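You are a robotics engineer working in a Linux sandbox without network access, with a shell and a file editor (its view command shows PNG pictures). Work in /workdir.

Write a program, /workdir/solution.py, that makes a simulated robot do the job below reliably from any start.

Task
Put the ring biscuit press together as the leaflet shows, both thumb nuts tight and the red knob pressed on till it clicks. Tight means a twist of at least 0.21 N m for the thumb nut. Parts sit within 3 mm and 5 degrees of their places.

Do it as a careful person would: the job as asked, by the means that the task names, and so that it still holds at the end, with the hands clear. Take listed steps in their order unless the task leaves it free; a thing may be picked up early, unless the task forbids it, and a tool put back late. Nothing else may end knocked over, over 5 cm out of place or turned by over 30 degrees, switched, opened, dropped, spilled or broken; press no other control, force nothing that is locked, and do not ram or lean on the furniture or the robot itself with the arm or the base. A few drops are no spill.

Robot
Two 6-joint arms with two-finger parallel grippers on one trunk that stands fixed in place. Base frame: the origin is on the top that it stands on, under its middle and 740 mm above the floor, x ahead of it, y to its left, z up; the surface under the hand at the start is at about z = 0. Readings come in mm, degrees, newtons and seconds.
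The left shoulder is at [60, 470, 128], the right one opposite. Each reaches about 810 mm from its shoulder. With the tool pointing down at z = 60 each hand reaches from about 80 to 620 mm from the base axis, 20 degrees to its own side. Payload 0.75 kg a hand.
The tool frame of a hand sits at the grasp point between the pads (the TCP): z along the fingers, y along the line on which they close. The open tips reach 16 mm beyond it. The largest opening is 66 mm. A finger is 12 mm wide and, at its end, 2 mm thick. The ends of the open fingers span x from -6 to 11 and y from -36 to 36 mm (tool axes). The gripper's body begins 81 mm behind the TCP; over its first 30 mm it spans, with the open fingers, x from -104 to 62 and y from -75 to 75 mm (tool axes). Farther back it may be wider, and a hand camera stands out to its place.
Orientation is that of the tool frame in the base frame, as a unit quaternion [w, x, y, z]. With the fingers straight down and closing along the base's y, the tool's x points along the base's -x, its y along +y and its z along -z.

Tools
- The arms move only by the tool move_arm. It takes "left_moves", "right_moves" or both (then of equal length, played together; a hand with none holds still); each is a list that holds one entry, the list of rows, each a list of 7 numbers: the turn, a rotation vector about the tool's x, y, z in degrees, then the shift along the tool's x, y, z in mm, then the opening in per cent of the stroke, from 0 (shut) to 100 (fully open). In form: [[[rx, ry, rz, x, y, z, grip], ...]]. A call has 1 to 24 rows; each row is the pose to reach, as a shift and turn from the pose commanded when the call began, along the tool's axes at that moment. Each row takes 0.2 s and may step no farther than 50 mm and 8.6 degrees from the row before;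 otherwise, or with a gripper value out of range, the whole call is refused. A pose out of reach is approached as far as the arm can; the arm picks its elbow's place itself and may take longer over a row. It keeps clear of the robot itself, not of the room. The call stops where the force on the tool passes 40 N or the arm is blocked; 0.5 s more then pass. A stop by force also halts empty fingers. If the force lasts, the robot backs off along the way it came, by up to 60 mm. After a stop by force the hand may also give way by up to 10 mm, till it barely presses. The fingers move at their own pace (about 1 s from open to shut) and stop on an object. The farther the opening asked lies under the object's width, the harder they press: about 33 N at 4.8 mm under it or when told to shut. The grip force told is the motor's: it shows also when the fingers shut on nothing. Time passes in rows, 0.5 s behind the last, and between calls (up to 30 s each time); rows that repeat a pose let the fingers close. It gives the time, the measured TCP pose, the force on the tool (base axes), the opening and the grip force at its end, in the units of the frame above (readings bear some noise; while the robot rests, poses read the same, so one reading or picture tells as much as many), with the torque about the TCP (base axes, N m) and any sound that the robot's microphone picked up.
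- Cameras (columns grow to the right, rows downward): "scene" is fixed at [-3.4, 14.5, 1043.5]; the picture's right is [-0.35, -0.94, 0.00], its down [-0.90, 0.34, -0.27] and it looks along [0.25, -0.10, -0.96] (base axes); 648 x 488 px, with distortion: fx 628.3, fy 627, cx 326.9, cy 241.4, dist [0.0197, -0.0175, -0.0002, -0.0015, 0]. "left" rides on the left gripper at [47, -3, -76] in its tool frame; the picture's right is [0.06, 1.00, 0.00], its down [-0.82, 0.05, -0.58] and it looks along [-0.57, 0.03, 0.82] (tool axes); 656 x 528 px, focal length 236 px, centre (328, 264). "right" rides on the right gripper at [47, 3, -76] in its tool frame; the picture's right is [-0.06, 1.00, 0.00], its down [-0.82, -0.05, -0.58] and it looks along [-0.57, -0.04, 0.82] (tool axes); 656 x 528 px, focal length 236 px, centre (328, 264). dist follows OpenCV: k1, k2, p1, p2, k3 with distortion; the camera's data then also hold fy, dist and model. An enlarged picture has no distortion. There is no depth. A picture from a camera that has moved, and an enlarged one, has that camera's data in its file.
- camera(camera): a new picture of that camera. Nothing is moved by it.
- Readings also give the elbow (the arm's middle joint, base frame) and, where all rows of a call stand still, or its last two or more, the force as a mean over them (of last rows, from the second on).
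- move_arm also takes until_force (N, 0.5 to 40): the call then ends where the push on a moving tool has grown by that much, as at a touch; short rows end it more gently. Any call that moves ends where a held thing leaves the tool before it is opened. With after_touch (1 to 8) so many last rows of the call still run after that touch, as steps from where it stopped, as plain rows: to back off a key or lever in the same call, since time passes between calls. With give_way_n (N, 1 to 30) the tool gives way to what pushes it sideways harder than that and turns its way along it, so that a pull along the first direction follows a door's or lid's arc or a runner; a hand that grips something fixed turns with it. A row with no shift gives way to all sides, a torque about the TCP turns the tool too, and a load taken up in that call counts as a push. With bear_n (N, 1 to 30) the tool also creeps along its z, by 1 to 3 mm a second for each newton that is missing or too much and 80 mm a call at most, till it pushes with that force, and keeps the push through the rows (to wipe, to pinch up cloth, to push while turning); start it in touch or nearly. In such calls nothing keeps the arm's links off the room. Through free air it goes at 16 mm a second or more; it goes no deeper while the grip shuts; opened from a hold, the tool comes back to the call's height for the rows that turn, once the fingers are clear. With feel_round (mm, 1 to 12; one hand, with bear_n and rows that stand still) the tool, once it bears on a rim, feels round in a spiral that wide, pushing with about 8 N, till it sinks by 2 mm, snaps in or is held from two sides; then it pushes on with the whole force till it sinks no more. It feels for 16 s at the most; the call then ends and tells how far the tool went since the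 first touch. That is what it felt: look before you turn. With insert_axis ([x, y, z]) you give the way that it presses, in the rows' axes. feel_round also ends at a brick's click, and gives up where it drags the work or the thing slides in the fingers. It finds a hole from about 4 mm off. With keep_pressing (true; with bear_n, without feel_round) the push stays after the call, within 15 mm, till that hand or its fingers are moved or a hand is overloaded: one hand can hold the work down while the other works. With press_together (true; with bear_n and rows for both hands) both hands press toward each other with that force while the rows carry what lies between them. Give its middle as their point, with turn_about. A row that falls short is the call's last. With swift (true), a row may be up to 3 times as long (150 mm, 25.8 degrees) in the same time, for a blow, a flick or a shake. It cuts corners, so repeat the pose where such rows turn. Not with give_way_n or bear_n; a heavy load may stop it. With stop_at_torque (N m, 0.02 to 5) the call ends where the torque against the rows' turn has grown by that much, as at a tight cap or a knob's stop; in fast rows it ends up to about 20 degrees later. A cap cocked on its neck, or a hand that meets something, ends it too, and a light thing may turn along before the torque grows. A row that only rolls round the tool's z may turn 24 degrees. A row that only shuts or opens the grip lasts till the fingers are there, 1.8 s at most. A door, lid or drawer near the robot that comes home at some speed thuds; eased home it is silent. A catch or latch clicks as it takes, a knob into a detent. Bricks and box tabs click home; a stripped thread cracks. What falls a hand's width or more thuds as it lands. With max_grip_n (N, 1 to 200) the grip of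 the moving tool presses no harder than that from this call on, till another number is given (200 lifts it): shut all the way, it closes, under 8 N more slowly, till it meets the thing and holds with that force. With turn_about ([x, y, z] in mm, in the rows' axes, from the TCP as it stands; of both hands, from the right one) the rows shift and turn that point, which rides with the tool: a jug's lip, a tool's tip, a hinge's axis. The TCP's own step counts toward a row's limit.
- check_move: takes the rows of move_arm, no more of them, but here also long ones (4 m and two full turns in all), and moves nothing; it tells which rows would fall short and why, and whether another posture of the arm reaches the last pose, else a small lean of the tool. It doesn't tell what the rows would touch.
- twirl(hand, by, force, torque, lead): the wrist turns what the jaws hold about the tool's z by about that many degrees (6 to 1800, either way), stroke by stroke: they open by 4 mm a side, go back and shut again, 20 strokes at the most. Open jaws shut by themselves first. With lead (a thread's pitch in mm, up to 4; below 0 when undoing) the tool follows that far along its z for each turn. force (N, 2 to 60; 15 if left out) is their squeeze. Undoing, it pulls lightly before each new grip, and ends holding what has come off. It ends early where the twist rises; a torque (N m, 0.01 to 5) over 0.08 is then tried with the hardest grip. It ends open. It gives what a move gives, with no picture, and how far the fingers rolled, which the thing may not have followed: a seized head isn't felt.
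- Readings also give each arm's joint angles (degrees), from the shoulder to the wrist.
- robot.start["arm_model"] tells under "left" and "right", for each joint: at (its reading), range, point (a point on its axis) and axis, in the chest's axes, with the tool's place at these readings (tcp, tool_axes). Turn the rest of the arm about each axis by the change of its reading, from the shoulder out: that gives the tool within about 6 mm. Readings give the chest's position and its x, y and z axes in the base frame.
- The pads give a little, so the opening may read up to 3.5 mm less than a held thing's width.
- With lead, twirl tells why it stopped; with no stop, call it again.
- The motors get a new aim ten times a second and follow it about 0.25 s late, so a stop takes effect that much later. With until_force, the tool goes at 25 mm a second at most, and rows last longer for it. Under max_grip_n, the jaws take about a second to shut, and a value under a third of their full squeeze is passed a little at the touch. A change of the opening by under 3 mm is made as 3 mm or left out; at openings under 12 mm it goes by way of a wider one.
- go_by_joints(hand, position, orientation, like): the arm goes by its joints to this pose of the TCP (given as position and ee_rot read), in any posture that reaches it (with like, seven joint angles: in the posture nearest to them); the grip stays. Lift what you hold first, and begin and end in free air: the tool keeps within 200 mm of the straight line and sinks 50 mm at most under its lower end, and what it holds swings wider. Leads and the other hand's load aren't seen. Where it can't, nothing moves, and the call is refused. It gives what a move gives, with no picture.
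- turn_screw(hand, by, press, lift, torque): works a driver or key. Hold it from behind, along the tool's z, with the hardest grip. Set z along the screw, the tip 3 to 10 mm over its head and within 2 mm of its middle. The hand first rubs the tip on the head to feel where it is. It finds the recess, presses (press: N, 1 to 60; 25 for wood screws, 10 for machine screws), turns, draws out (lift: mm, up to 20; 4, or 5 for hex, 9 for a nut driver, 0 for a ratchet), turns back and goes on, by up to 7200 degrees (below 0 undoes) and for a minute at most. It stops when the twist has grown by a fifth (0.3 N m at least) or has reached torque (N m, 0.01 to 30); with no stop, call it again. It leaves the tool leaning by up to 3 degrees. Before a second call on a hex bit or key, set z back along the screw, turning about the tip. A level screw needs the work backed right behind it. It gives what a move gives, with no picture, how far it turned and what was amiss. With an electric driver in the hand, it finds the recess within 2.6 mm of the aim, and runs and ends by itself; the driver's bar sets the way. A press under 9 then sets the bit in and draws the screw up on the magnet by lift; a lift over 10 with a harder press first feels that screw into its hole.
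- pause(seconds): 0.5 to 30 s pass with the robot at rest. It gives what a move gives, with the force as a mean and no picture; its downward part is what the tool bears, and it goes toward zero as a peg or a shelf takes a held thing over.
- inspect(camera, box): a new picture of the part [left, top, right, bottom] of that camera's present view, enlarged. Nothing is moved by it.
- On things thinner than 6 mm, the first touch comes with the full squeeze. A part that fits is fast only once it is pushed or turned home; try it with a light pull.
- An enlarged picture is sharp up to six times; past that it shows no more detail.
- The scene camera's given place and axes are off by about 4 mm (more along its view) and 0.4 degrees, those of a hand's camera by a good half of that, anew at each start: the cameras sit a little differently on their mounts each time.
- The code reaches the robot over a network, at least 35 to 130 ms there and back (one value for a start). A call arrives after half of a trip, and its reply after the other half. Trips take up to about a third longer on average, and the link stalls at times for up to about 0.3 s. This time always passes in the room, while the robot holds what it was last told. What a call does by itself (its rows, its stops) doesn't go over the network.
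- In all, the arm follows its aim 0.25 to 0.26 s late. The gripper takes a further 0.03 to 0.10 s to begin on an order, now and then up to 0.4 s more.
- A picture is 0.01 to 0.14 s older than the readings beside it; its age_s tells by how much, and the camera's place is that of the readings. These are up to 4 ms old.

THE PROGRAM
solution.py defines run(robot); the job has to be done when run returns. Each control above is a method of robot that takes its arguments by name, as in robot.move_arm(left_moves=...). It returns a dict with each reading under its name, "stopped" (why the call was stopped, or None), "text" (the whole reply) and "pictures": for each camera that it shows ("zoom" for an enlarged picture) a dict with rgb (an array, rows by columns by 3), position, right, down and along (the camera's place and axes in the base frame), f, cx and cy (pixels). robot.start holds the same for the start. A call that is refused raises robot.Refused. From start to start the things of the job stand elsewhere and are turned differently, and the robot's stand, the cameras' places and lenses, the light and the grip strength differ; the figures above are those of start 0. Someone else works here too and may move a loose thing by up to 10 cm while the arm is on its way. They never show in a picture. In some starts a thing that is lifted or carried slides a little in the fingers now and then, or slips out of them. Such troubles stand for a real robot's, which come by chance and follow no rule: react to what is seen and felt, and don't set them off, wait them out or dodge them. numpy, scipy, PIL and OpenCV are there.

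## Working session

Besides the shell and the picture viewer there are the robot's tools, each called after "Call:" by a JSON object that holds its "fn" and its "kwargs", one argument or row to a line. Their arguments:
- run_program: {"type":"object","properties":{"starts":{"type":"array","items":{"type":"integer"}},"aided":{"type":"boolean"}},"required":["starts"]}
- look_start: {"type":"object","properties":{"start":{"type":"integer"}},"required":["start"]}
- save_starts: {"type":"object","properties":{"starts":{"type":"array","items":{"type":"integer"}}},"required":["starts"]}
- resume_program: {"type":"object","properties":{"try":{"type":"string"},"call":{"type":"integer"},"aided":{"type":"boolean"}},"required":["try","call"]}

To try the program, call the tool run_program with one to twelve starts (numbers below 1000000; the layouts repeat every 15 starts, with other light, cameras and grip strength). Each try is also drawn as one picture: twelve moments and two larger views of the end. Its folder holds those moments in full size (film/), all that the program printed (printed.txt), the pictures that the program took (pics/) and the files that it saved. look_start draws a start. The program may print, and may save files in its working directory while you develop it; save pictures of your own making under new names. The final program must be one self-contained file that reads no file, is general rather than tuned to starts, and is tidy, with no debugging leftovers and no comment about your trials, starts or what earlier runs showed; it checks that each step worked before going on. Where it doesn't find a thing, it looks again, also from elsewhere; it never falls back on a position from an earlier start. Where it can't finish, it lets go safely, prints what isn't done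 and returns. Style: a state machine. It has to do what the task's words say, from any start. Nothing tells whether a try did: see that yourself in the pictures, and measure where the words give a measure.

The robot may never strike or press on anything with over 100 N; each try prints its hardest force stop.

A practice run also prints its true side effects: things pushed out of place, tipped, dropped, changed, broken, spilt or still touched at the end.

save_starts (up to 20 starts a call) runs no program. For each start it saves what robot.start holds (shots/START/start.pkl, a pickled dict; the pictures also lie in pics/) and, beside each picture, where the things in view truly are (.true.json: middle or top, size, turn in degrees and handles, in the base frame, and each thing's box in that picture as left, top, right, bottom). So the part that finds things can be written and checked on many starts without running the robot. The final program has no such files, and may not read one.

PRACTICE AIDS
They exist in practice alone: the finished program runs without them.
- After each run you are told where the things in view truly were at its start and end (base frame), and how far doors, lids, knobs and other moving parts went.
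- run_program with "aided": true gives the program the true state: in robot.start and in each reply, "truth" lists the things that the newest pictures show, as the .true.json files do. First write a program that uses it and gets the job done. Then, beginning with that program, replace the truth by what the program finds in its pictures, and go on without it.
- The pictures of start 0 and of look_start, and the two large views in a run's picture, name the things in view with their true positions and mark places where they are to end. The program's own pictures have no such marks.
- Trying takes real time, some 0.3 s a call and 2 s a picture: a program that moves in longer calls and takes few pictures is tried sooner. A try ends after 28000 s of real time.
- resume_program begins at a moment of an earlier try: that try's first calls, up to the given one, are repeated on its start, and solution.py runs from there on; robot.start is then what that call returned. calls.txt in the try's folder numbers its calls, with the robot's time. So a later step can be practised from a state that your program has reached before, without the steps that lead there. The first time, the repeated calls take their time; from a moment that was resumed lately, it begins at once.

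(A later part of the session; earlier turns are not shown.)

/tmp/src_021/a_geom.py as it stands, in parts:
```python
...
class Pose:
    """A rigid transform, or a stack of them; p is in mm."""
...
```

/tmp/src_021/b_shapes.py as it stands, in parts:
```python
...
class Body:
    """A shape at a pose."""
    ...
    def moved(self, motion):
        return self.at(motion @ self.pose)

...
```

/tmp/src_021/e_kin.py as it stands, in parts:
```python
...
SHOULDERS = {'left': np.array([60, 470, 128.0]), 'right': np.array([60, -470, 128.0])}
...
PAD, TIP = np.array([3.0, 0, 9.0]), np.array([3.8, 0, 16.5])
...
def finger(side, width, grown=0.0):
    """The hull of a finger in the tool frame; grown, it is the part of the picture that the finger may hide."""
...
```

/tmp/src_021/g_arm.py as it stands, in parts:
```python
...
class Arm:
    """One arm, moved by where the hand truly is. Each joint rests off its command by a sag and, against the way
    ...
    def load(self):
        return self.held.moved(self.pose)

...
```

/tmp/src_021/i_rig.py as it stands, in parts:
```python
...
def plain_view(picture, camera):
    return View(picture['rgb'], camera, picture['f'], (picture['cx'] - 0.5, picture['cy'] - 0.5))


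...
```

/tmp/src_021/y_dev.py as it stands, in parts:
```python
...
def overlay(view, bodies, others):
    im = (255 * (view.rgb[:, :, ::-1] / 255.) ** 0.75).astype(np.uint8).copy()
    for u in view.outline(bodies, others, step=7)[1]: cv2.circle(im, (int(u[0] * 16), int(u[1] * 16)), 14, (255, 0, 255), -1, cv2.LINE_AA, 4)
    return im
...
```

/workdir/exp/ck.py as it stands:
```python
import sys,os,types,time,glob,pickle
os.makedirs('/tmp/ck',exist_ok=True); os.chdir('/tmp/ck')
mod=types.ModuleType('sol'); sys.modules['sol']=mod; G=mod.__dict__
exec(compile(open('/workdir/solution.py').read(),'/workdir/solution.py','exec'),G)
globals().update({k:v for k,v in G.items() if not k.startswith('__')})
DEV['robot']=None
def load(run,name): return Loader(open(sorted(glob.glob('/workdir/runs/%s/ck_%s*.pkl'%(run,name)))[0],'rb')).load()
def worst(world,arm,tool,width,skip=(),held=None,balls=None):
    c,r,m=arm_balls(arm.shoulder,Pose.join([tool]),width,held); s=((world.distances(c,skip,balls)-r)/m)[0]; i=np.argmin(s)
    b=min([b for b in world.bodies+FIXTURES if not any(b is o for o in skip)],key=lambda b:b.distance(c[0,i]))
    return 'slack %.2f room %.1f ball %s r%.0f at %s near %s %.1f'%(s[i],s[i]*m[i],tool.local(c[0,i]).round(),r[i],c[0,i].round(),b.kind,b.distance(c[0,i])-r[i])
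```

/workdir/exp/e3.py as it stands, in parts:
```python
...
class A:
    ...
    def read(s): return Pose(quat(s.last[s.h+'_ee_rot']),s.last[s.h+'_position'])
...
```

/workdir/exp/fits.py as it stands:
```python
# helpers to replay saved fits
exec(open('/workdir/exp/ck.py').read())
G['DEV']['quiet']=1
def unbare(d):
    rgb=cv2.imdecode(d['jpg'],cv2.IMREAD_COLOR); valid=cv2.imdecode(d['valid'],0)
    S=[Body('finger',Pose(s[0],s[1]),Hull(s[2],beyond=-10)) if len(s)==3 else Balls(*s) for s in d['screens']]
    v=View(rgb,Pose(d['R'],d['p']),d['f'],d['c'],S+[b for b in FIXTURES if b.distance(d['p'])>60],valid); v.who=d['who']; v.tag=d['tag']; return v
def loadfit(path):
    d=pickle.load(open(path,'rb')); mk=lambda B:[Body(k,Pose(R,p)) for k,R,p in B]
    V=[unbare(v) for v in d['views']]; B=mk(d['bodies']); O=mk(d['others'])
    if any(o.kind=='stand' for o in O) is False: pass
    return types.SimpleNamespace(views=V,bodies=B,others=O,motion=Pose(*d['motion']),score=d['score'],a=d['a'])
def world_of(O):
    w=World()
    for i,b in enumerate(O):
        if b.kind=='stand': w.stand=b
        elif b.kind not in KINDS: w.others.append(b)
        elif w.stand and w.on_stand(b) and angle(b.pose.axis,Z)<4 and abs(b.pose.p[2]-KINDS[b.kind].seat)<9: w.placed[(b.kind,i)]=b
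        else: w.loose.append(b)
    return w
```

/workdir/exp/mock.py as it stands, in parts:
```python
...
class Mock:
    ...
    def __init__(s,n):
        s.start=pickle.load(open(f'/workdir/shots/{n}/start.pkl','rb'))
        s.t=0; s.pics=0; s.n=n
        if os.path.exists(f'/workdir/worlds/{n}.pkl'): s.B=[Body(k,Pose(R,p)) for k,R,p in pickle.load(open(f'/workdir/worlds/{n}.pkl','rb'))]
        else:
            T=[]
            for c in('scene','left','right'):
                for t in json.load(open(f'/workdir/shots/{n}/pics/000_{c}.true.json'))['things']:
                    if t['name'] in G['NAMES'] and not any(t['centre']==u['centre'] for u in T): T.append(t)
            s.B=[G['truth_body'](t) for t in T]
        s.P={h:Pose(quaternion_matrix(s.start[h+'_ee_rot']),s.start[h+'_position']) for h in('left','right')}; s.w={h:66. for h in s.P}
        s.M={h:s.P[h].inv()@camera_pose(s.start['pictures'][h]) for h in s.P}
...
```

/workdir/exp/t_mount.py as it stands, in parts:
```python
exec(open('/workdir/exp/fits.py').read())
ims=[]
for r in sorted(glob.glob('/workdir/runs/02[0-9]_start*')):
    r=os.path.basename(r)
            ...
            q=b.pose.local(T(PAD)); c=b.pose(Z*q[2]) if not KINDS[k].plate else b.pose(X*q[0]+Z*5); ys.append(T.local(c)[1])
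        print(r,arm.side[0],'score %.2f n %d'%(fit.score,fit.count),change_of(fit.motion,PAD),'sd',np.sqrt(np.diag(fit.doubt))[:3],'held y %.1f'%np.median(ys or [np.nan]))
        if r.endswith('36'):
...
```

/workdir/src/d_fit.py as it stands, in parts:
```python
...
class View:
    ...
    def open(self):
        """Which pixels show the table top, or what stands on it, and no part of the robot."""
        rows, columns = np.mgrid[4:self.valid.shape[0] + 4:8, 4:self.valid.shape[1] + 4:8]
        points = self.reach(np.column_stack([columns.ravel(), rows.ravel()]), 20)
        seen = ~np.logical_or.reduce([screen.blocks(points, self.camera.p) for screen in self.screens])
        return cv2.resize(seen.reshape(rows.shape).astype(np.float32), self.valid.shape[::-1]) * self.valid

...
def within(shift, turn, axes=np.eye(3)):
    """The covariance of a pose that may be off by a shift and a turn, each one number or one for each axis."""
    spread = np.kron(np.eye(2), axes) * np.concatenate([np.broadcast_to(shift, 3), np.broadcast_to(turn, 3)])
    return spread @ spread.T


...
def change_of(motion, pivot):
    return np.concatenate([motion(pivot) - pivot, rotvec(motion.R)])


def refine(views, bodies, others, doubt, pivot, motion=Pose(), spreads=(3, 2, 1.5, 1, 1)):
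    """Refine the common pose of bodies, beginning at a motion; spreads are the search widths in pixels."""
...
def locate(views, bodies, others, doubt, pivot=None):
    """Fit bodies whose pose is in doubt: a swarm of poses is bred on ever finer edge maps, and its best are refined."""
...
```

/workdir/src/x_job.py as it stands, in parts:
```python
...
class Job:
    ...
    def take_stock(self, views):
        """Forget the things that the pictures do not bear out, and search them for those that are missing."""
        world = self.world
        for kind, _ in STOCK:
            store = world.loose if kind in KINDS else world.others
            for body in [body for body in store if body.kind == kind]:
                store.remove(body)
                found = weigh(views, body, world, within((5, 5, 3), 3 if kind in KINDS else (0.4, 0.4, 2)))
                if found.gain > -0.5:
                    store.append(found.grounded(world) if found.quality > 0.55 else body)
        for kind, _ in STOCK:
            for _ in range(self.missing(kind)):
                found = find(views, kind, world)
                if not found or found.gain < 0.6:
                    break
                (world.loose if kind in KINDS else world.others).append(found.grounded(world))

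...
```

View /workdir/view/m.png

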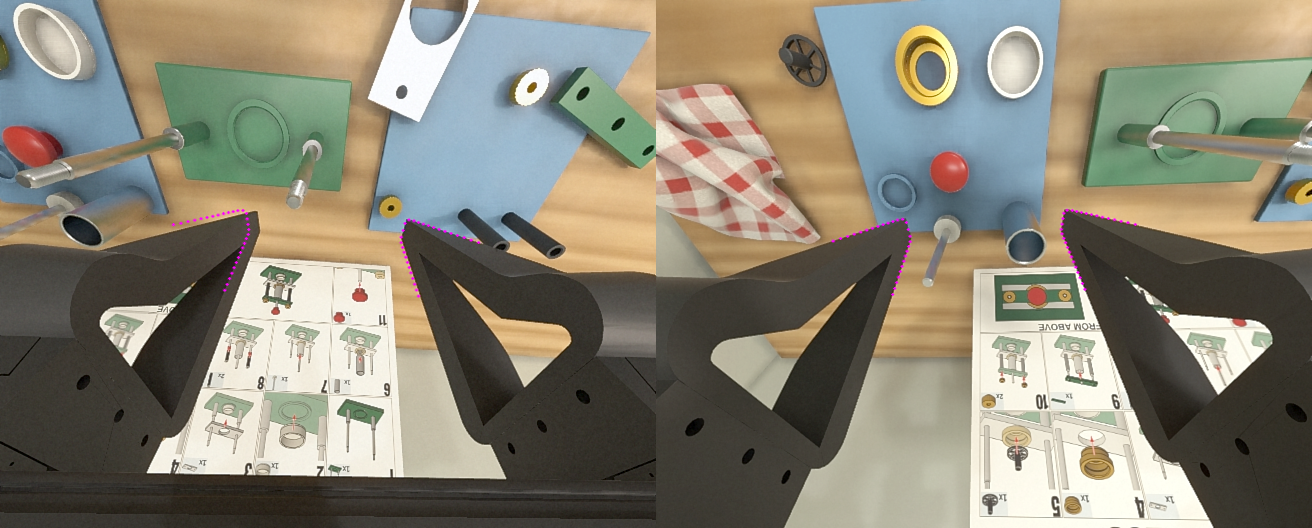

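```bash
cd /workdir && cat > exp/t_mount2.py <<'EOF'
exec(open('/workdir/exp/fits.py').read())
C=[]
S=[(os.path.basename(r),lambda r=r:load(os.path.basename(r),'002').rig.firsts,lambda r=r:load(os.path.basename(r),'002').rig) for r in sorted(glob.glob('/workdir/runs/02[0-9]_start*'))]
for r,_,rg in S:
    rig=rg()
    for arm in rig.arms:
        view=plain_view(rig.firsts[arm.side],arm.told_mount); F=[Body('finger',Pose(),finger(s,arm.width)) for s in(1,-1)]
        fit=locate([view],F,(),within(2.5,0.3),PAD); c=change_of(fit.motion,PAD); C.append(c)
        print(r,arm.side[0],'score %.2f n %d'%(fit.score,fit.count),c,'sd',np.sqrt(np.diag(fit.doubt))[:3])
for f in sorted(glob.glob('/workdir/shots/*/start.pkl')):
    st=pickle.load(open(f,'rb')); rig=types.SimpleNamespace()
    for side in SHOULDERS:
        arm=Arm(rig,side,st); view=plain_view(st['pictures'][side],arm.told_mount); F=[Body('finger',Pose(),finger(s,arm.width)) for s in(1,-1)]
        fit=locate([view],F,(),within(2.5,0.3),PAD); c=change_of(fit.motion,PAD); C.append(c)
        if fit.score<0.88: print(f,side,'score %.2f n %d'%(fit.score,fit.count),c)
print(len(C),np.mean(C,0),np.std(C,0))
EOF
export OMP_NUM_THREADS=1 OPENBLAS_NUM_THREADS=1; python exp/t_mount2.py
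```

```text
020_start12 l score 0.92 n 77 [-0.12 -0.32  1.2   0.01  0.    0.01] sd [0.2  0.19 0.63]
020_start12 r score 0.91 n 80 [ 1.32  0.6  -0.97  0.08  0.01 -0.18] sd [0.18 0.17 0.5 ]
020_start14 l score 0.94 n 79 [ 0.43  0.46 -0.98 -0.06  0.02  0.15] sd [0.18 0.17 0.51]
020_start14 r score 0.97 n 79 [ 0.5  -0.03  0.38  0.    0.01 -0.03] sd [0.18 0.17 0.5 ]
020_start7 l score 0.98 n 79 [ 0.5  -0.87 -0.57 -0.01 -0.    0.07] sd [0.17 0.16 0.5 ]
020_start7 r score 0.98 n 80 [-0.21  1.36 -2.46 -0.01  0.01 -0.03] sd [0.17 0.16 0.48]
020_start8 l score 0.95 n 79 [ 0.87  0.31 -1.18 -0.05  0.02  0.12] sd [0.18 0.17 0.51]
020_start8 r score 0.96 n 76 [-1.31 -0.4   3.06 -0.02  0.    0.01] sd [0.19 0.17 0.55]
021_start30 l score 0.94 n 79 [ 0.45 -1.2  -0.53  0.04  0.01 -0.03] sd [0.19 0.18 0.57]
021_start30 r score 0.97 n 80 [-0.82  1.15 -1.82 -0.03  0.03  0.03] sd [0.17 0.16 0.49]
021_start31 l score 0.97 n 79 [ 0.07  0.27  0.35 -0.04 -0.    0.11] sd [0.18 0.17 0.51]
021_start31 r score 0.97 n 77 [-2.21  1.68 -0.44 -0.02  0.01  0.04] sd [0.19 0.17 0.51]
021_start32 l score 0.97 n 80 [ 0.24 -0.27 -1.76 -0.03  0.02  0.09] sd [0.17 0.16 0.49]
021_start32 r score 0.97 n 81 [ 0.35  1.98 -3.84  0.01  0.01 -0.05] sd [0.17 0.16 0.46]
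021_start33 l score 0.91 n 77 [-1.44  0.4   2.14 -0.02 -0.    0.05] sd [0.21 0.19 0.63]
021_start33 r score 0.96 n 77 [-0.95  0.32  1.48 -0.02  0.03  0.01] sd [0.19 0.17 0.53]
022_start34 l score 0.91 n 79 [-1.    0.57 -0.91  0.03  0.02 -0.02] sd [0.19 0.18 0.59]
022_start34 r score 0.97 n 79 [-1.57  0.06 -1.27 -0.03  0.01  0.03] sd [0.18 0.17 0.52]
022_start35 l score 0.94 n 81 [ 2.4   1.08 -2.32 -0.05  0.    0.13] sd [0.19 0.18 0.53]
022_start35 r score 0.43 n 81 [ 4.85  0.67  1.08  0.01 -0.02 -0.05] sd [0.43 0.47 1.63]
022_start36 l score 0.69 n 76 [-2.23  3.32  1.32 -0.05  0.02  0.11] sd [0.62 0.45 1.79]
022_start36 r score 0.97 n 78 [-0.75  0.61 -0.01 -0.07  0.02  0.11] sd [0.18 0.17 0.53]
022_start39 l score 0.95 n 79 [-0.79  1.23 -1.38 -0.05 -0.    0.12] sd [0.18 0.16 0.5 ]
022_start39 r score 0.98 n 81 [-1.04  1.35 -4.07  0.01  0.01 -0.06] sd [0.17 0.16 0.47]
022_start40 l score 0.95 n 77 [-1.85  2.1   1.86 -0.06 -0.    0.15] sd [0.2  0.18 0.56]
022_start40 r score 0.87 n 77 [-4.45 -2.04 -0.38 -0.11 -0.    0.17] sd [0.23 0.2  0.61]
022_start41 l score 0.98 n 77 [-1.61  0.41  1.78  0.02 -0.01  0.  ] sd [0.19 0.17 0.53]
022_start41 r score 0.95 n 77 [ 0.9   0.91  2.16 -0.04  0.    0.12] sd [0.19 0.18 0.61]
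022_start43 l score 0.93 n 76 [-4.32  1.09  1.86 -0.03  0.03  0.09] sd [0.21 0.18 0.58]
022_start43 r score 0.93 n 78 [ 1.28 -3.22  1.51 -0.    0.01  0.01] sd [0.19 0.18 0.57]
022_start46 l score 0.94 n 79 [ 1.23 -1.57  0.89 -0.02  0.01  0.1 ] sd [0.19 0.17 0.54]
022_start46 r score 0.92 n 75 [-3.77 -2.12  3.31 -0.05  0.01  0.08] sd [0.23 0.19 0.67]
/workdir/shots/3/start.pkl left score 0.86 n 75 [-3.62  1.    3.31 -0.05 -0.01  0.11]
/workdir/shots/4/start.pkl left score 0.80 n 79 [ 0.63 -1.79 -0.46  0.03  0.02 -0.02]
/workdir/shots/5/start.pkl left score 0.55 n 79 [ 0.21 -1.9  -0.3  -0.02 -0.01  0.05]
62 [-0.18  0.03 -0.03 -0.01  0.01  0.03] [1.76 1.33 1.75 0.04 0.01 0.09]
```

```bash
cd /workdir && cat > exp/t_mount3.py <<'EOF'
exec(open('/workdir/exp/fits.py').read())
import itertools
ims=[]; todo=[]
for r,i in(('022_start35',1),('022_start36',0),('022_start40',1)):
    rig=load(r,'002').rig; todo.append((rig.firsts[rig.arms[i].side],rig.arms[i]))
for n in(3,4,5):
    st=pickle.load(open(f'/workdir/shots/{n}/start.pkl','rb')); todo.append((st['pictures']['left'],Arm(None,'left',st)))
for pic,arm in todo:
    view=plain_view(pic,arm.told_mount); F=[Body('finger',Pose(),finger(s,arm.width)) for s in(1,-1)]
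    for d in(within(4,0.3),within(6,0.4)):
        fit=locate([view],F,(),d,PAD); print('%.2f'%fit.score,change_of(fit.motion,PAD),end='  ')
    fits=[refine([view],F,(),within(4,0.4),PAD,Pose(p=s),spreads=(4,2.5,1.5,1,1)) for s in itertools.product((-5,-2.5,0,2.5,5),(-4,-2,0,2,4),(-3,0,3))]
    fit=max(fits,key=lambda f:f.score); print('grid %.2f'%fit.score,change_of(fit.motion,PAD))
    ims.append(cv2.resize(overlay(view,[f.moved(fit.motion) for f in F],[])[170:340,130:530],None,fx=1.6,fy=1.6))
cv2.imwrite('/workdir/view/m.png',np.vstack([np.hstack(ims[i:i+2]) for i in(0,2,4)]))
EOF
export OMP_NUM_THREADS=1 OPENBLAS_NUM_THREADS=1; python exp/t_mount3.py
```

```text
0.98 [ 6.77  2.69 -7.13  0.02 -0.   -0.11]  0.98 [ 6.78  2.68 -7.2   0.    0.   -0.13]  grid 0.68 [ 5.07  4.45 -1.34 -0.1  -0.03  0.22]
0.98 [-3.51  2.49  5.18  0.05  0.02 -0.08]  0.98 [-3.55  2.48  5.31  0.06  0.03 -0.1 ]  grid 0.98 [-3.52  2.48  5.19  0.06  0.03 -0.1 ]
0.89 [-4.51 -2.06 -0.32 -0.12  0.    0.18]  0.93 [-4.54 -2.03 -0.34 -0.19  0.02  0.26]  grid 0.92 [-4.53 -2.02 -0.36 -0.18  0.02  0.26]
0.93 [-3.78  1.06  3.9  -0.04 -0.    0.11]  0.93 [-3.81  1.08  3.99 -0.04 -0.    0.15]  grid 0.93 [-3.78  1.08  3.88 -0.04 -0.01  0.16]
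0.88 [ 1.9  -0.67 -4.16 -0.06  0.02  0.14]  0.93 [ 1.9  -0.59 -4.44 -0.12  0.05  0.27]  grid 0.93 [ 1.88 -0.6  -4.37 -0.12  0.05  0.27]
0.97 [ 2.88 -1.6  -8.62 -0.05 -0.01  0.13]  0.98 [ 2.89 -1.59 -8.69 -0.05 -0.01  0.15]  grid 0.68 [ 1.3  -2.99 -3.76  0.1  -0.02 -0.21]
```

View /workdir/view/m.png

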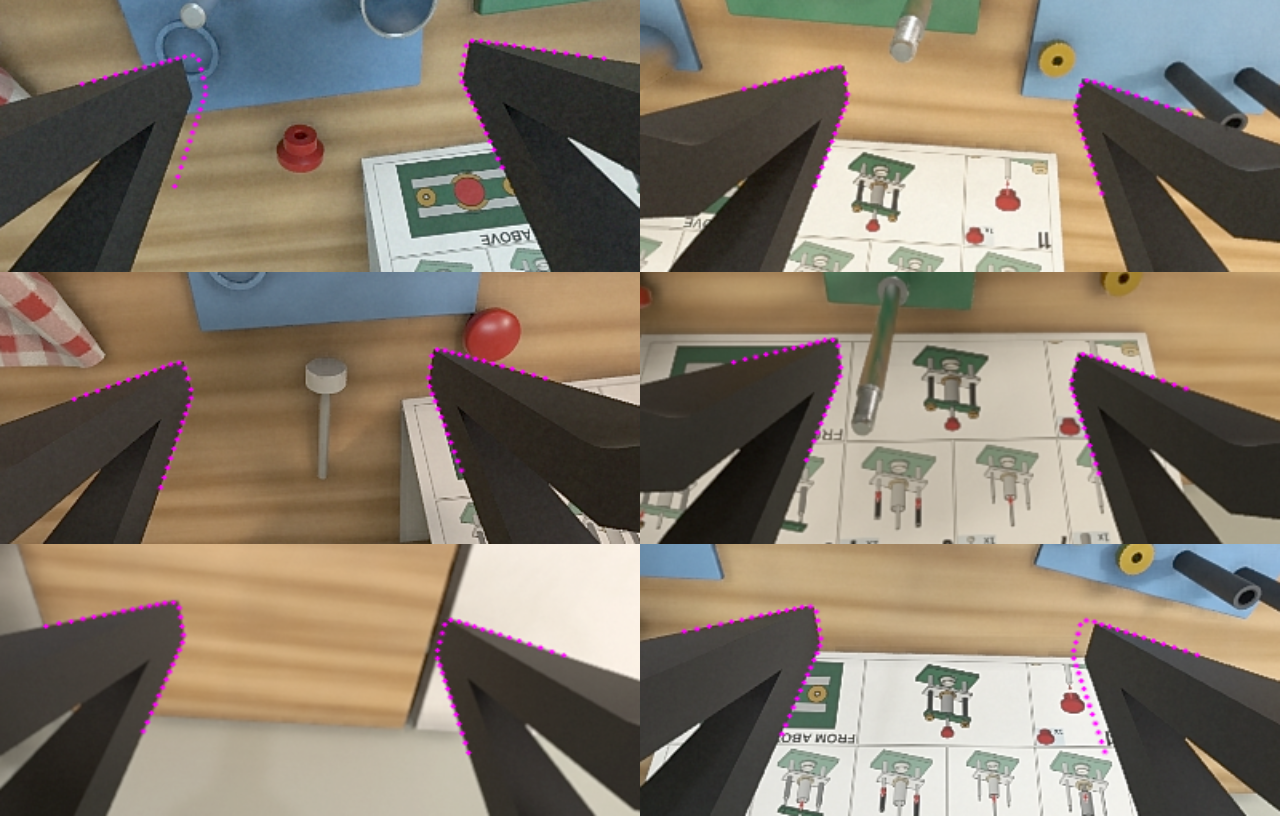

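```bash
cd /workdir && cat > exp/t_lag.py <<'EOF'
import pickle,glob,numpy as np,os
np.set_printoptions(precision=2,suppress=True,linewidth=200)
for r in sorted(glob.glob('/workdir/runs/02[0-9]_start*/ctl.pkl')):
    f=open(r,'rb'); D=[]
    try:
        while 1: D.append(pickle.load(f))
    except EOFError: pass
    if len(D)<50: continue
    L=np.array([d['lag'] for d in D]); print(r[14:-8],'off min',L[:,:,0].min(0),'max',L[:,:,0].max(0),'play',L[:,:,1].min(0),L[:,:,1].max(0))
EOF
python exp/t_lag.py
```

```text
020_start12 off min [-1.13 -1.63 -1.03 -1.11 -0.67 -1.85] max [0.85 0.8  0.92 1.54 0.93 0.95] play [0.09 0.44 0.34 0.11 0.15 0.08] [0.13 0.89 0.65 0.19 0.46 0.19]
020_start14 off min [-0.97 -1.6  -1.   -0.76 -0.94 -1.41] max [0.88 0.64 1.39 1.4  0.51 0.71] play [0.09 0.61 0.28 0.07 0.2  0.09] [0.13 1.16 0.62 0.24 0.37 0.19]
020_start7 off min [-0.97 -1.3  -0.84 -0.69 -1.   -1.51] max [0.79 0.94 0.87 1.46 0.47 0.72] play [0.1  0.63 0.34 0.09 0.17 0.09] [0.13 0.98 0.63 0.25 0.33 0.16]
020_start8 off min [-3.53 -6.31 -0.59 -3.7  -7.73 -4.94] max [ 2.96  0.81 11.81  4.59  0.93  2.95] play [0.06 0.56 0.34 0.1  0.21 0.09] [0.21 1.09 0.57 0.26 0.45 0.28]
021_start30 off min [-0.99 -1.55 -1.26 -0.91 -0.91 -1.64] max [0.74 0.6  1.17 1.71 0.81 0.64] play [0.06 0.59 0.39 0.06 0.22 0.07] [0.13 1.07 0.55 0.15 0.41 0.14]
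021_start31 off min [-2.43 -1.34 -1.44 -0.6  -0.76 -1.98] max [0.92 0.77 0.49 1.56 0.6  1.05] play [-0.35  0.39  0.33 -0.13  0.08  0.07] [0.12 1.07 0.6  0.17 0.37 0.15]
021_start32 off min [-0.96 -1.34 -0.59 -0.97 -0.82 -1.12] max [0.98 2.46 0.91 3.06 0.27 0.83] play [0.06 0.47 0.39 0.03 0.14 0.05] [0.12 1.19 0.56 0.16 0.36 0.17]
021_start33 off min [-0.96 -1.09 -1.53 -0.73 -0.73 -1.65] max [0.71 0.54 0.47 1.83 0.65 1.12] play [0.07 0.59 0.4  0.11 0.13 0.05] [0.14 0.99 0.56 0.16 0.38 0.14]
022_start35 off min [-1.13 -1.25 -0.91 -1.06 -1.04 -2.13] max [0.99 0.73 1.   2.16 0.47 1.39] play [0.07 0.64 0.27 0.07 0.16 0.03] [0.15 1.05 0.5  0.21 0.41 0.21]
022_start36 off min [-1.36 -1.99 -1.8  -1.2  -0.82 -1.56] max [1.75 1.97 1.16 1.68 0.78 2.  ] play [0.03 0.67 0.34 0.11 0.13 0.08] [0.19 1.23 0.64 0.26 0.4  0.17]
022_start39 off min [-1.08 -1.28 -0.79 -0.7  -1.13 -1.31] max [0.91 0.43 1.12 1.63 0.59 0.96] play [0.09 0.71 0.36 0.07 0.19 0.08] [0.13 1.15 0.55 0.16 0.31 0.13]
022_start41 off min [-0.96 -1.52 -1.26 -0.83 -1.23 -1.34] max [0.96 0.53 0.98 1.5  0.65 0.78] play [0.09 0.55 0.36 0.08 0.17 0.07] [0.13 0.98 0.77 0.19 0.32 0.19]
022_start43 off min [-1.53 -1.72 -0.68 -0.72 -0.96 -1.27] max [0.95 1.37 0.96 1.72 0.52 0.85] play [0.06 0.56 0.39 0.04 0.21 0.08] [0.12 1.1  0.57 0.15 0.36 0.16]
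022_start46 off min [-0.9  -2.03 -1.67 -1.64 -1.01 -1.29] max [1.64 1.31 0.41 1.55 0.87 1.44] play [0.06 0.49 0.34 0.08 0.15 0.05] [0.16 1.07 0.53 0.18 0.3  0.15]
```

```bash
cd /workdir && for s in 35 46 43; do echo == $s; grep -n -E "TROUBLE|FAULT|STOPPED|STATE back_out|ASIDE" runs/022_start$s/log.txt | cut -c1-260; done; n=$(grep -n "TROUBLE" runs/022_start35/log.txt | head -1 | cut -d: -f1); sed -n "$((n-32)),$((n+45))p" runs/022_start35/log.txt | sed -E 's/ sd \[.*//; s/ +/ /g' | cut -c1-200 | grep -v weigh
```

```text
== 35
110:[65 165s 792] STOPPED stopped in row 23 (left hand): the held thing left the tool; the commanded pose is now the measured one
112:[65 165s 792] TROUBLE insert it has left the fingers
445:[217 647s 1684] STATE back_out ('sleeve', -1)
== 46
121:[66 164s 776] STATE back_out ('yoke', 0)
140:[74 191s 829] STATE back_out ('yoke', 0)
156:[81 209s 869] STATE back_out ('yoke', 0)
370:[182 521s 1437] STOPPED stopped in row 8 (right hand): the held thing left the tool; the commanded pose is now the measured one
372:[182 521s 1437] TROUBLE lift the plunger did not come up
== 43
147:[71 187s 836] STATE back_out ('yoke', 0)
193:[82 231s 931] STATE back_out ('yoke', 0)
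343:[138 411s 1517]   plan plunger [ 416. -188.   72.] tilt 0 right ASIDE tilt 0 cost 0.1 pad [ 0.  0. 85.] lean 30 pick q [ 51.  31.  75. -27.  89. -59.] put q [ 83.  13. 105.  -3.  91.  -6.] at [ 105. -190.    0.]
398:[153 487s 1773] TROUBLE choose no way to take it
448:[183 585s 1937] TROUBLE inspect_part the barrel is not where it seemed to be
509:[215 680s 2118] TROUBLE inspect_part the barrel is not where it seemed to be
572:[252 802s 2330] TROUBLE inspect_part the barrel is not where it seemed to be
926:[414 1284s 3181] STATE back_out ('bridge', 0)
945:[423 1311s 3245] STATE back_out ('bridge', 0)
977:[443 1361s 3381] STATE back_out ('bridge', 0)
998:[454 1394s 3493] STATE back_out ('bridge', 0)
1019:[464 1426s 3614] TROUBLE insert it has left the fingers
1042:[487 1444s 3740]   plan bridge [370. -37.   7.] tilt 1 right ASIDE tilt 0 cost 2.2 pad [-8.    0.   11.74] lean 23 pick q [  46.   50.   53.   20.   87. -116.] put q [84. 37. 78. -5. 43. 12.] at [135. 110.   0.]
1383:[686 2067s 4940] STATE back_out ('knob', 0)
[46 89s 664] find yoke yoke [277. 366. 16.] tilt 1 q 0.70 g 3.9 left
[46 89s 664] STATE grasp ('yoke', 0)
[47 97s 670] move l 3 to [279.03 368.38 46.37] err [ 1.82 -2.9 -1.18] [-0.45 -0.58 -0.3 ] F [1.2 0.6 2.3] w 66.1
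[48 99s 673] move l 3 to [277.39 366.35 24.52] err [ 0.74 -1.51 1.28] [-0.14 0.2 0.07] F [1.2 0.1 2. ] w 66.1
[49 101s 675] move l 1 to [277.17 366.07 21.54] err [ 0.08 -0.09 0.47] [0.04 0.05 0.14] F [1.3 0.8 3.3] w 66.1
[50 103s 679] STATE lift ('yoke', 0)
[51 106s 685] move l 7 to [277.12 366.13 71.9 ] err [-0.74 2.06 -0.6 ] [ 0.26 -0.04 0.01] F [ 1.1 -0.3 -6.7] w 57.4
[51 106s 685] STATE check_hold ('yoke', 0)
[52 106s 689] fit f013_check_hold_yoke ['left'] score 0.78 n 420 shift [-0.74 0.7 -0.41] turn [-0.27 0.06 0.05]
[52 106s 689] truth [284.0, 372.0, 62.0] tilt 0 yaw 53.0 mine-truth [-7.38 -3.44 3.13] tilt 0.8
[52 106s 689] fit f013_check_hold_yoke ['left'] score 0.78 n 421 shift [-0.7 0.68 6.5 ] turn [-0.2 0.06 0.07]
[52 106s 689] truth [284.0, 372.0, 62.0] tilt 0 yaw 53.0 mine-truth [-7.34 -3.42 3.04] tilt 0.8
[52 106s 689] in hand: pad [-0.09 -1.02 11.5 ] axis [ 0.13 -0. -0.99]
[52 106s 689] STATE carry ('yoke', 0)
[54 119s 706] move r 29 to [ 290.04 -419.74 290.52] err [-2.41 -0.39 5.95] [ 1.02 -1.65 0.32] F [3.8 1. 2.4] w 58.4
[56 129s 723] move l 33 to [300.24 59.08 223.5 ] err [ 1.91 -0.1 -1.36] [ 0.74 -0.44 1.12] F [-4.7 8.6 -6.9] w 57.4
[58 139s 739] move r 25 to [167.99 20.18 323.68] err [-11.35 3.78 -1.89] [ 0.29 -1.04 0.73] F [ 0. -9.3 -4.2] w 58.4
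[58 139s 739] STATE align ('yoke', 0)
[60 139s 748] fit f014_align_stand ['left'] score 0.74 n 231 shift [ 1.31 0.89 -3.07] turn [ 0.52 -0.14 0.06]
[60 139s 750] fit f015_align_stand ['right'] score 0.82 n 746 shift [-2.03 -1.39 -1.63] turn [-0.13 -0.02 0.24]
[60 139s 753] fit f014_align_yoke ['left', 'right'] score 0.62 n 600 shift [-0.33 0.33 -3.13] turn [ 0.58 -1.32 -0.05]
[60 139s 753] truth [310.0, 62.0, 214.0] tilt 1 yaw -89.0 mine-truth [-6.25 -2.75 1.48] tilt 1.8
[60 139s 755] fit f014_align_yoke ['left', 'right'] score 0.61 n 598 shift [ 0.16 -0.16 2.58] turn [ 0.25 0.92 -0.52]
[60 139s 755] truth [310.0, 62.0, 214.0] tilt 1 yaw -89.0 mine-truth [-5.87 -3.3 0.17] tilt 0.7
[60 139s 755] in hand: pad [ 0.21 -0.6 14.62] axis [ 0.12 -0.02 -0.99]
[60 139s 755] STATE insert ('yoke', 0)
[61 153s 771] move l 1 to [300.66 58.78 220.62] err [ 2.49 -0.24 -4.34] [ 0.59 -0.68 0.02] F [ 4.8 -10.4 5.3] w 57.4
[62 155s 774] move l 1 to [300.66 58.78 219.12] err [-0.31 0.79 -4.46] [ 0.53 0.37 -0.1 ] F [ 5.1 -10.3 2.7] w 57.4
[63 157s 778] move l 1 to [300.66 58.78 218.12] err [ 0.25 -0.32 0.15] [-0.21 -0.03 -0.11] F [ 0. 1.2 -3.9] w 57.4
[64 159s 782] move l 3 to [300.66 58.78 207.62] err [ 0.03 -0.15 3.64] [-0.53 -0.39 0.02] F [ 3.5 -8.2 3.3] w 57.4
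[65 165s 792] STOPPED stopped in row 23 (left hand): the held thing left the tool; the commanded pose is now the measured one
[65 165s 792] move l 22 to [300.66 58.78 207.62] err [-1.28 -0.84 1.91] [-0.52 -0.05 -0.21] F [ 2.6 -5.3 2.7] w 0.0
[65 165s 792] TROUBLE insert it has left the fingers
[65 165s 792] STATE recover ('yoke', 0)
[66 167s 794] STATE survey ('yoke', 0)
[68 175s 804] move r 25 to [ 290.04 -419.74 290.52] err [ 0.13 -1.78 6.08] [ 1.54 -1.51 0.35] F [3.6 0.2 1.7] w 66.1
[69 181s 811] move l 16 to [290.04 419.74 290.52] err [-0.55 1.62 1.75] [-0.99 -1.32 0.08] F [ 3.3 -0.9 3.4] w 66.1
[86 181s 870] fit f016_survey_stand ['scene'] score 0.51 n 723 shift [ 0.57 0.16 -0.58] turn [-0.11 0.33 0.12]
[86 181s 872] fit f017_survey_stand ['left'] score 0.50 n 426 shift [ 0.23 -0.69 -0.25] turn [-0.07 0.09 0.11]
[86 181s 873] fit f018_survey_stand ['right'] score 0.61 n 340 shift [ 1.98 -0.48 0.97] turn [ 0.13 0.13 -0.08]
[86 181s 886] find yoke None
[86 181s 886] world: stand [301. 59. 100.] tilt 0; dish [301. 60. 28.] tilt 0 (e6 t0); knob [ 450. -179. 22.] tilt 98 (e7 t98); cup [ 241. -196. 20.] tilt 1 (e8 t0); bridge [242. 237. 15.] tilt 1 (e5 
[86 181s 887] STATE audit ('yoke', 0)
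[88 181s 909] fit f019_audit_stand ['left'] score 0.58 n 679 shift [-0.06 0.47 0.52] turn [-0.1 -0.07 0.03]
[88 181s 910] fit f020_audit_stand ['right'] score 0.68 n 657 shift [-0.19 -2.79 1.78] turn [0.27 0.29 0.21]
[88 181s 911] fit f019_audit_dish ['left', 'right'] score 0.16 n 266 shift [-0.08 -0.1 0.11] turn [ 0.13 -0.08 -0. ]
[88 181s 911] truth [307.0, 63.0, 28.0] tilt 0 yaw 80.0 mine-truth [-5.71 -3.3 -0.1 ] tilt 0.0
[88 181s 912] fit f019_audit_dish ['left', 'right'] score 0.24 n 195 shift [ -0.22 3.75 -10.23] turn [ 2.06 -0.89 -0. ]
[88 181s 912] truth [307.0, 63.0, 28.0] tilt 0 yaw 80.0 mine-truth [ -5.85 0.55 -13.44] tilt 2.1
[88 181s 912] fit f019_audit_dish ['left', 'right'] score 0.21 n 247 shift [-4.95 -1.5 -6.41] turn [13.62 -9.25 -0.09]
[88 181s 912] truth [307.0, 63.0, 28.0] tilt 0 yaw 80.0 mine-truth [-10.58 -4.71 -0.62] tilt 16.3
[90 181s 923] fit f021_audit_stand ['left'] score 0.74 n 448 shift [-0.19 0.27 -0.26] turn [-0.06 0.02 -0. ]
[90 181s 924] fit f022_audit_stand ['right'] score 0.81 n 491 shift [-0.07 -0.91 0.31] turn [0.1 0.04 0.04]
[90 181s 924] fit f021_audit_yoke ['left', 'right'] score 0.81 n 637 shift [-0.23 -0.38 0.3 ] turn [ 0.01 -0.03 0.13]
[90 181s 924] truth [306.0, 62.0, 80.0] tilt 0 yaw -89.0 mine-truth [-4.97 -3.38 0.3 ] tilt 0.0
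[90 181s 924] STATE search ('yoke', 0)
[90 181s 924] STATE choose ('yoke', 0)
[90 181s 924] STATE tick_off ('yoke', 0)
[90 181s 924] STATE choose ('yoke', 0)
[90 181s 927] plan cup [ 241. -196. 20.] tilt 1 right seat cost 1.7 pad [ 0. 0. 26.] lean 45 pick q [ 82. 11. 128. -53. 61. 132.] put q [ 80. 42. 61. -46. 74. 92.] at [301.26 59. 71. ]
[90 181s 927] STATE reach ('cup', 0)
[92 245s 941] move r 29 to [ 207.51 -187.6 69.99] err [-1.27 6.03 2.77] [ 0.97 -1.01 0.59] F [-0.1 1.1 2.5] w 66.1
[92 245s 941] STATE inspect_part ('cup', 0)
[94 245s 950] fit f024_inspect_part_cup ['right'] score 0.71 n 577 shift [ 0.66 3.88 -0.87] turn [-0.78 -0.55 0. ]
[94 245s 950] truth [247.0, -190.0, 20.0] tilt 0 yaw -90.0 mine-truth [-5. -2.08 -1.09] tilt 0.3
```

```bash
cd /workdir && grep -h -E " gate " runs/02[012]_start*/log.txt | awk '{g=$5; r=$NF; a[g" "r]++} END{for(k in a) print k,a[k]}' | sort -n | tr '\n' ';'; echo; sed -n 100,175p runs/022_start46/log.txt | sed -E 's/ sd \[.*//; s/ +/ /g' | cut -c1-170 | grep -v -E "STATE"
```

```text
4 True 14;10.5 False 1;10.5 True 10;11 True 24;12 False 4;12 True 12;14 False 1;14 True 14;15 False 13;15 True 12;19.5 True 13;25 False 21;25 True 15;30 False 1;30 True 13;62.5 False 2;62.5 True 25;97 False 5;97 True 24;107 False 9;107 True 14;115 False 1;115 True 24;125 True 14;
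[56 132s 719] fit f015_align_stand ['left'] score 0.69 n 275 shift [-1.37 1.39 -0.83] turn [0.15 0.16 0.03]
[56 132s 720] fit f016_align_stand ['right'] score 0.83 n 782 shift [1.78 1.74 1.81] turn [0.37 0.08 0.05]
[56 132s 721] fit f015_align_yoke ['left', 'right'] score 0.56 n 613 shift [0.53 0.21 2.26] turn [-1.43 1.43 -1.44]
[56 132s 721] truth [253.0, -46.0, 219.0] tilt 1 yaw -90.0 mine-truth [-6.65 -5.11 0.46] tilt 1.8
[56 132s 723] fit f015_align_yoke ['left', 'right'] score 0.56 n 615 shift [ 0.58 -0.13 9.18] turn [-0.92 1.31 -0.57]
[56 132s 723] truth [253.0, -46.0, 219.0] tilt 1 yaw -90.0 mine-truth [-6.43 -5.31 0.38] tilt 1.3
[56 132s 723] in hand: pad [0.09 0.48 8.31] axis [ 0.25 -0.02 -0.97]
[57 141s 733] move l 1 to [250.25 -48.91 214.31] err [ 1.05 0.31 -2.97] [0.31 0.15 0.02] F [ 2.1 -2. 2.3] w 57.4
[58 143s 737] move l 1 to [250.25 -48.91 212.81] err [ 0.45 0.08 -4.59] [ 0.64 0.15 -0.06] F [ 0.9 -1.2 -2.8] w 57.4
[59 145s 740] move l 2 to [250.25 -48.91 201.31] err [ 0.77 -0.47 -4.29] [ 0.64 -0. 0.03] F [ 5.6 -12.2 1.8] w 57.4
[59 145s 740] gate 125 offset [0. 0. 0.] height 113.7 True
[60 147s 744] move l 1 to [250.25 -48.91 196.31] err [ 0.76 -1.08 -3.19] [ 0.47 -0.01 0.02] F [ 6.2 -10.8 2.2] w 57.4
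[61 149s 748] move l 1 to [250.25 -48.91 194.81] err [ 0.65 -0.74 -2.47] [ 0.08 -0.11 -0.14] F [ 5.7 -12.4 2.4] w 57.4
[62 152s 753] move l 1 to [250.25 -48.91 193.81] err [ 0.42 0.88 -1.57] [ 0.16 -0.04 -0.31] F [ 3.3 -3. -8.3] w 57.4
[63 154s 757] move l 1 to [250.25 -48.91 193.31] err [ 0.99 -0.85 4.45] [-0.52 -0.16 0.19] F [-3.4 8.8 -6. ] w 57.4
[64 156s 761] move l 1 to [250.25 -48.91 192.81] err [ 0.75 -0.4 1.74] [-0.26 -0.11 -0.06] F [ 3.9 -4.3 2.2] w 57.4
[65 158s 765] move l 3 to [250.25 -48.91 183.31] err [0.68 0.53 6.57] [-0.91 -0.45 -0.12] F [ 5.7 -11.3 5.7] w 57.4
[66 164s 776] move l 22 to [250.25 -48.91 183.31] err [0.67 0.14 6.17] [-0.83 -0.37 -0.13] F [-2. 7. -2.6] w 57.4
[66 164s 776] gate 107 offset [0. 0. 0.] height 106.2 False
[67 166s 779] move l 1 to [250.25 -48.91 196.31] err [1.09 0.85 0.84] [ 0.07 -0.05 0.35] F [-2.3 8.9 -6.8] w 57.4
[69 166s 787] fit f017_align_stand ['left'] score 0.74 n 309 shift [-0.07 0.08 -0.36] turn [ 0.12 -0.25 0.11]
[69 166s 787] fit f018_align_stand ['right'] score 0.82 n 793 shift [-0. 0.02 0.38] turn [-0. 0.06 0.04]
[69 166s 788] fit f017_align_yoke ['left', 'right'] score 0.64 n 606 shift [ 0.04 0.03 -0.55] turn [ 0.65 -0.37 0.72]
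[69 166s 788] truth [257.0, -43.0, 193.0] tilt 2 yaw -87.0 mine-truth [-6.22 -4.69 0.72] tilt 0.8
[69 166s 789] fit f017_align_yoke ['left', 'right'] score 0.64 n 602 shift [0.32 0.06 6.2 ] turn [ 1. -0.52 1.18]
[69 166s 789] truth [257.0, -43.0, 193.0] tilt 2 yaw -87.0 mine-truth [-5.82 -4.69 0.47] tilt 1.2
[69 166s 790] fit f017_align_yoke ['left', 'right'] score 0.65 n 602 shift [ 0.18 0.06 13.19] turn [ 0.99 -0.49 1.18]
[69 166s 790] truth [257.0, -43.0, 193.0] tilt 2 yaw -87.0 mine-truth [-5.81 -4.68 0.46] tilt 1.2
[69 166s 790] in hand: pad [0.08 0.51 8.86] axis [ 0.26 -0.02 -0.97]
[70 174s 800] move l 1 to [250.22 -48.93 196.86] err [ 0.34 -0.22 -6.04] [0.32 0.11 0.01] F [ 5.2 -9.6 -0.8] w 57.4
[71 176s 804] move l 1 to [250.22 -48.93 195.36] err [0.14 0.26 0.16] [ 0.31 0.1 -0.06] F [ 1.1 2.3 -6.7] w 57.4
[72 179s 808] move l 3 to [250.22 -48.93 183.86] err [ 0.47 -0.06 6.6 ] [-0.66 -0.22 0.04] F [ 5.4 -8.9 3.3] w 57.4
[73 185s 819] move l 22 to [250.22 -48.93 183.86] err [ 0.36 -0.26 3.6 ] [-0.67 -0.23 -0.04] F [ 0.9 1. -1.9] w 57.4
[74 191s 829] move l 22 to [250.22 -48.93 183.86] err [ 0.73 -0.09 3.41] [-0.91 -0.42 0.47] F [-0.1 1.7 -6.1] w 57.4
[74 191s 829] gate 107 offset [0. 0. 0.] height 103.4 False
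[75 193s 833] move l 1 to [250.22 -48.93 196.86] err [0.17 0.6 2.8 ] [-0.67 -0.25 -0.19] F [-2. 5.8 -7.9] w 57.4
[77 193s 841] fit f019_align_stand ['left'] score 0.70 n 310 shift [ 0.26 -0.16 -0.12] turn [-0.02 -0.09 0.05]
[77 193s 842] fit f020_align_stand ['right'] score 0.82 n 793 shift [ 0.07 -0.13 -0.03] turn [-0.01 0.03 0.07]
[77 193s 843] fit f019_align_yoke ['left', 'right'] score 0.63 n 601 shift [-0.03 0.07 -0.42] turn [3.65 0.64 0.28]
[77 193s 843] truth [256.0, -43.0, 196.0] tilt 3 yaw -88.0 mine-truth [-6.38 -4.75 -0.48] tilt 3.1
[77 193s 844] fit f019_align_yoke ['left', 'right'] score 0.60 n 602 shift [-0.27 0.39 6.48] turn [3.35 0.03 0.46]
[77 193s 844] truth [256.0, -43.0, 195.0] tilt 3 yaw -88.0 mine-truth [-6.46 -4.68 0.43] tilt 2.8
[77 193s 844] in hand: pad [0.03 0.49 9.28] axis [ 0.32 -0.02 -0.95]
[78 200s 853] move l 1 to [250.24 -48.98 197.28] err [ 0.28 0.44 -0.16] [ 0.2 -0.21 0.2 ] F [ 5.5 -11.5 0.3] w 57.4
[79 203s 857] move l 1 to [250.24 -48.98 195.78] err [0.26 0.21 1.15] [-0.04 -0.13 0.18] F [ 4. -7.3 0.9] w 57.4
[80 206s 862] move l 6 to [250.24 -48.98 184.28] err [ 0.39 -0.39 2.76] [-0.29 0.12 0.21] F [ 4.1 -6.4 4.2] w 57.4
[80 206s 862] gate 107 offset [0. 0. 0.] height 102.8 True
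[81 209s 869] move l 10 to [250.24 -48.98 126.95] err [ 1.28 -0.05 12.15] [-1.11 -0.06 0.03] F [1.3 0.9 7.9] w 57.4
[82 213s 876] move l 9 to [250.24 -48.98 215.28] err [-0.65 0.4 2.67] [-0.22 0.36 0.19] F [-4.3 8.9 -5.8] w 57.4
[84 213s 884] fit f021_align_stand ['left'] score 0.67 n 262 shift [ 0.26 0.94 -0.05] turn [ 0.1 -0.04 0.07]
[84 213s 885] fit f022_align_stand ['right'] score 0.82 n 800 shift [0.22 1.41 0.1 ] turn [0.01 0.02 0.47]
[84 213s 886] fit f021_align_yoke ['left', 'right'] score 0.59 n 606 shift [ 0.42 -1.42 0.15] turn [ 4.44 -0.33 0.3 ]
[84 213s 886] truth [255.0, -44.0, 214.0] tilt 4 yaw -88.0 mine-truth [-5.67 -5.96 0.09] tilt 4.1
[84 213s 886] fit f021_align_yoke ['left', 'right'] score 0.58 n 606 shift [ 0.32 -1.1 7.16] turn [ 4.44 -0.32 0.3 ]
[84 213s 886] truth [255.0, -44.0, 214.0] tilt 4 yaw -88.0 mine-truth [-5.67 -5.97 0.09] tilt 4.1
[84 213s 887] in hand: pad [1.45 0.85 9.03] axis [ 0.39 -0.02 -0.92]
[85 221s 894] move l 1 to [249.84 -47.56 215.03] err [-0.39 -0.03 -1.56] [ 0.21 0.15 -0.08] F [ 3.3 -10.3 2.2] w 57.4
[86 223s 897] move l 1 to [249.84 -47.56 213.53] err [-0.58 0.56 0.65] [ 0.13 0.07 -0.07] F [ 3. -8.9 1. ] w 57.4
[87 225s 900] move l 1 to [249.84 -47.56 212.53] err [0.02 0.13 0.96] [-0.06 0.07 -0.07] F [ 1.8 -2. -0.3] w 57.4
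[88 227s 905] move l 3 to [249.84 -47.56 202.03] err [ 0.95 -0.95 -0.34] [-0.22 -0.22 0.15] F [ 2.5 -8.2 1.3] w 57.4
[88 227s 905] gate 125 offset [0. 0. 0.] height 117.7 True
[89 230s 910] move l 1 to [249.84 -47.56 197.03] err [ 1.03 -0.75 3.07] [-0.28 -0.12 0.21] F [ 4.4 -7.5 0.6] w 57.4
[90 232s 914] move l 1 to [249.84 -47.56 195.53] err [ 0.6 -0.2 -2.14] [-0.14 0.08 0.41] F [ 3.9 -7.3 0.7] w 57.4
[91 234s 917] move l 1 to [249.84 -47.56 194.53] err [ 0.38 0.74 -0.96] [0.13 0.17 0.4 ] F [-1.1 4.8 -5.8] w 57.4
[92 236s 921] move l 1 to [249.84 -47.56 194.03] err [0.86 0.3 1.35] [-0.04 -0.1 -0.13] F [-1.4 5.1 -6.6] w 57.4
```

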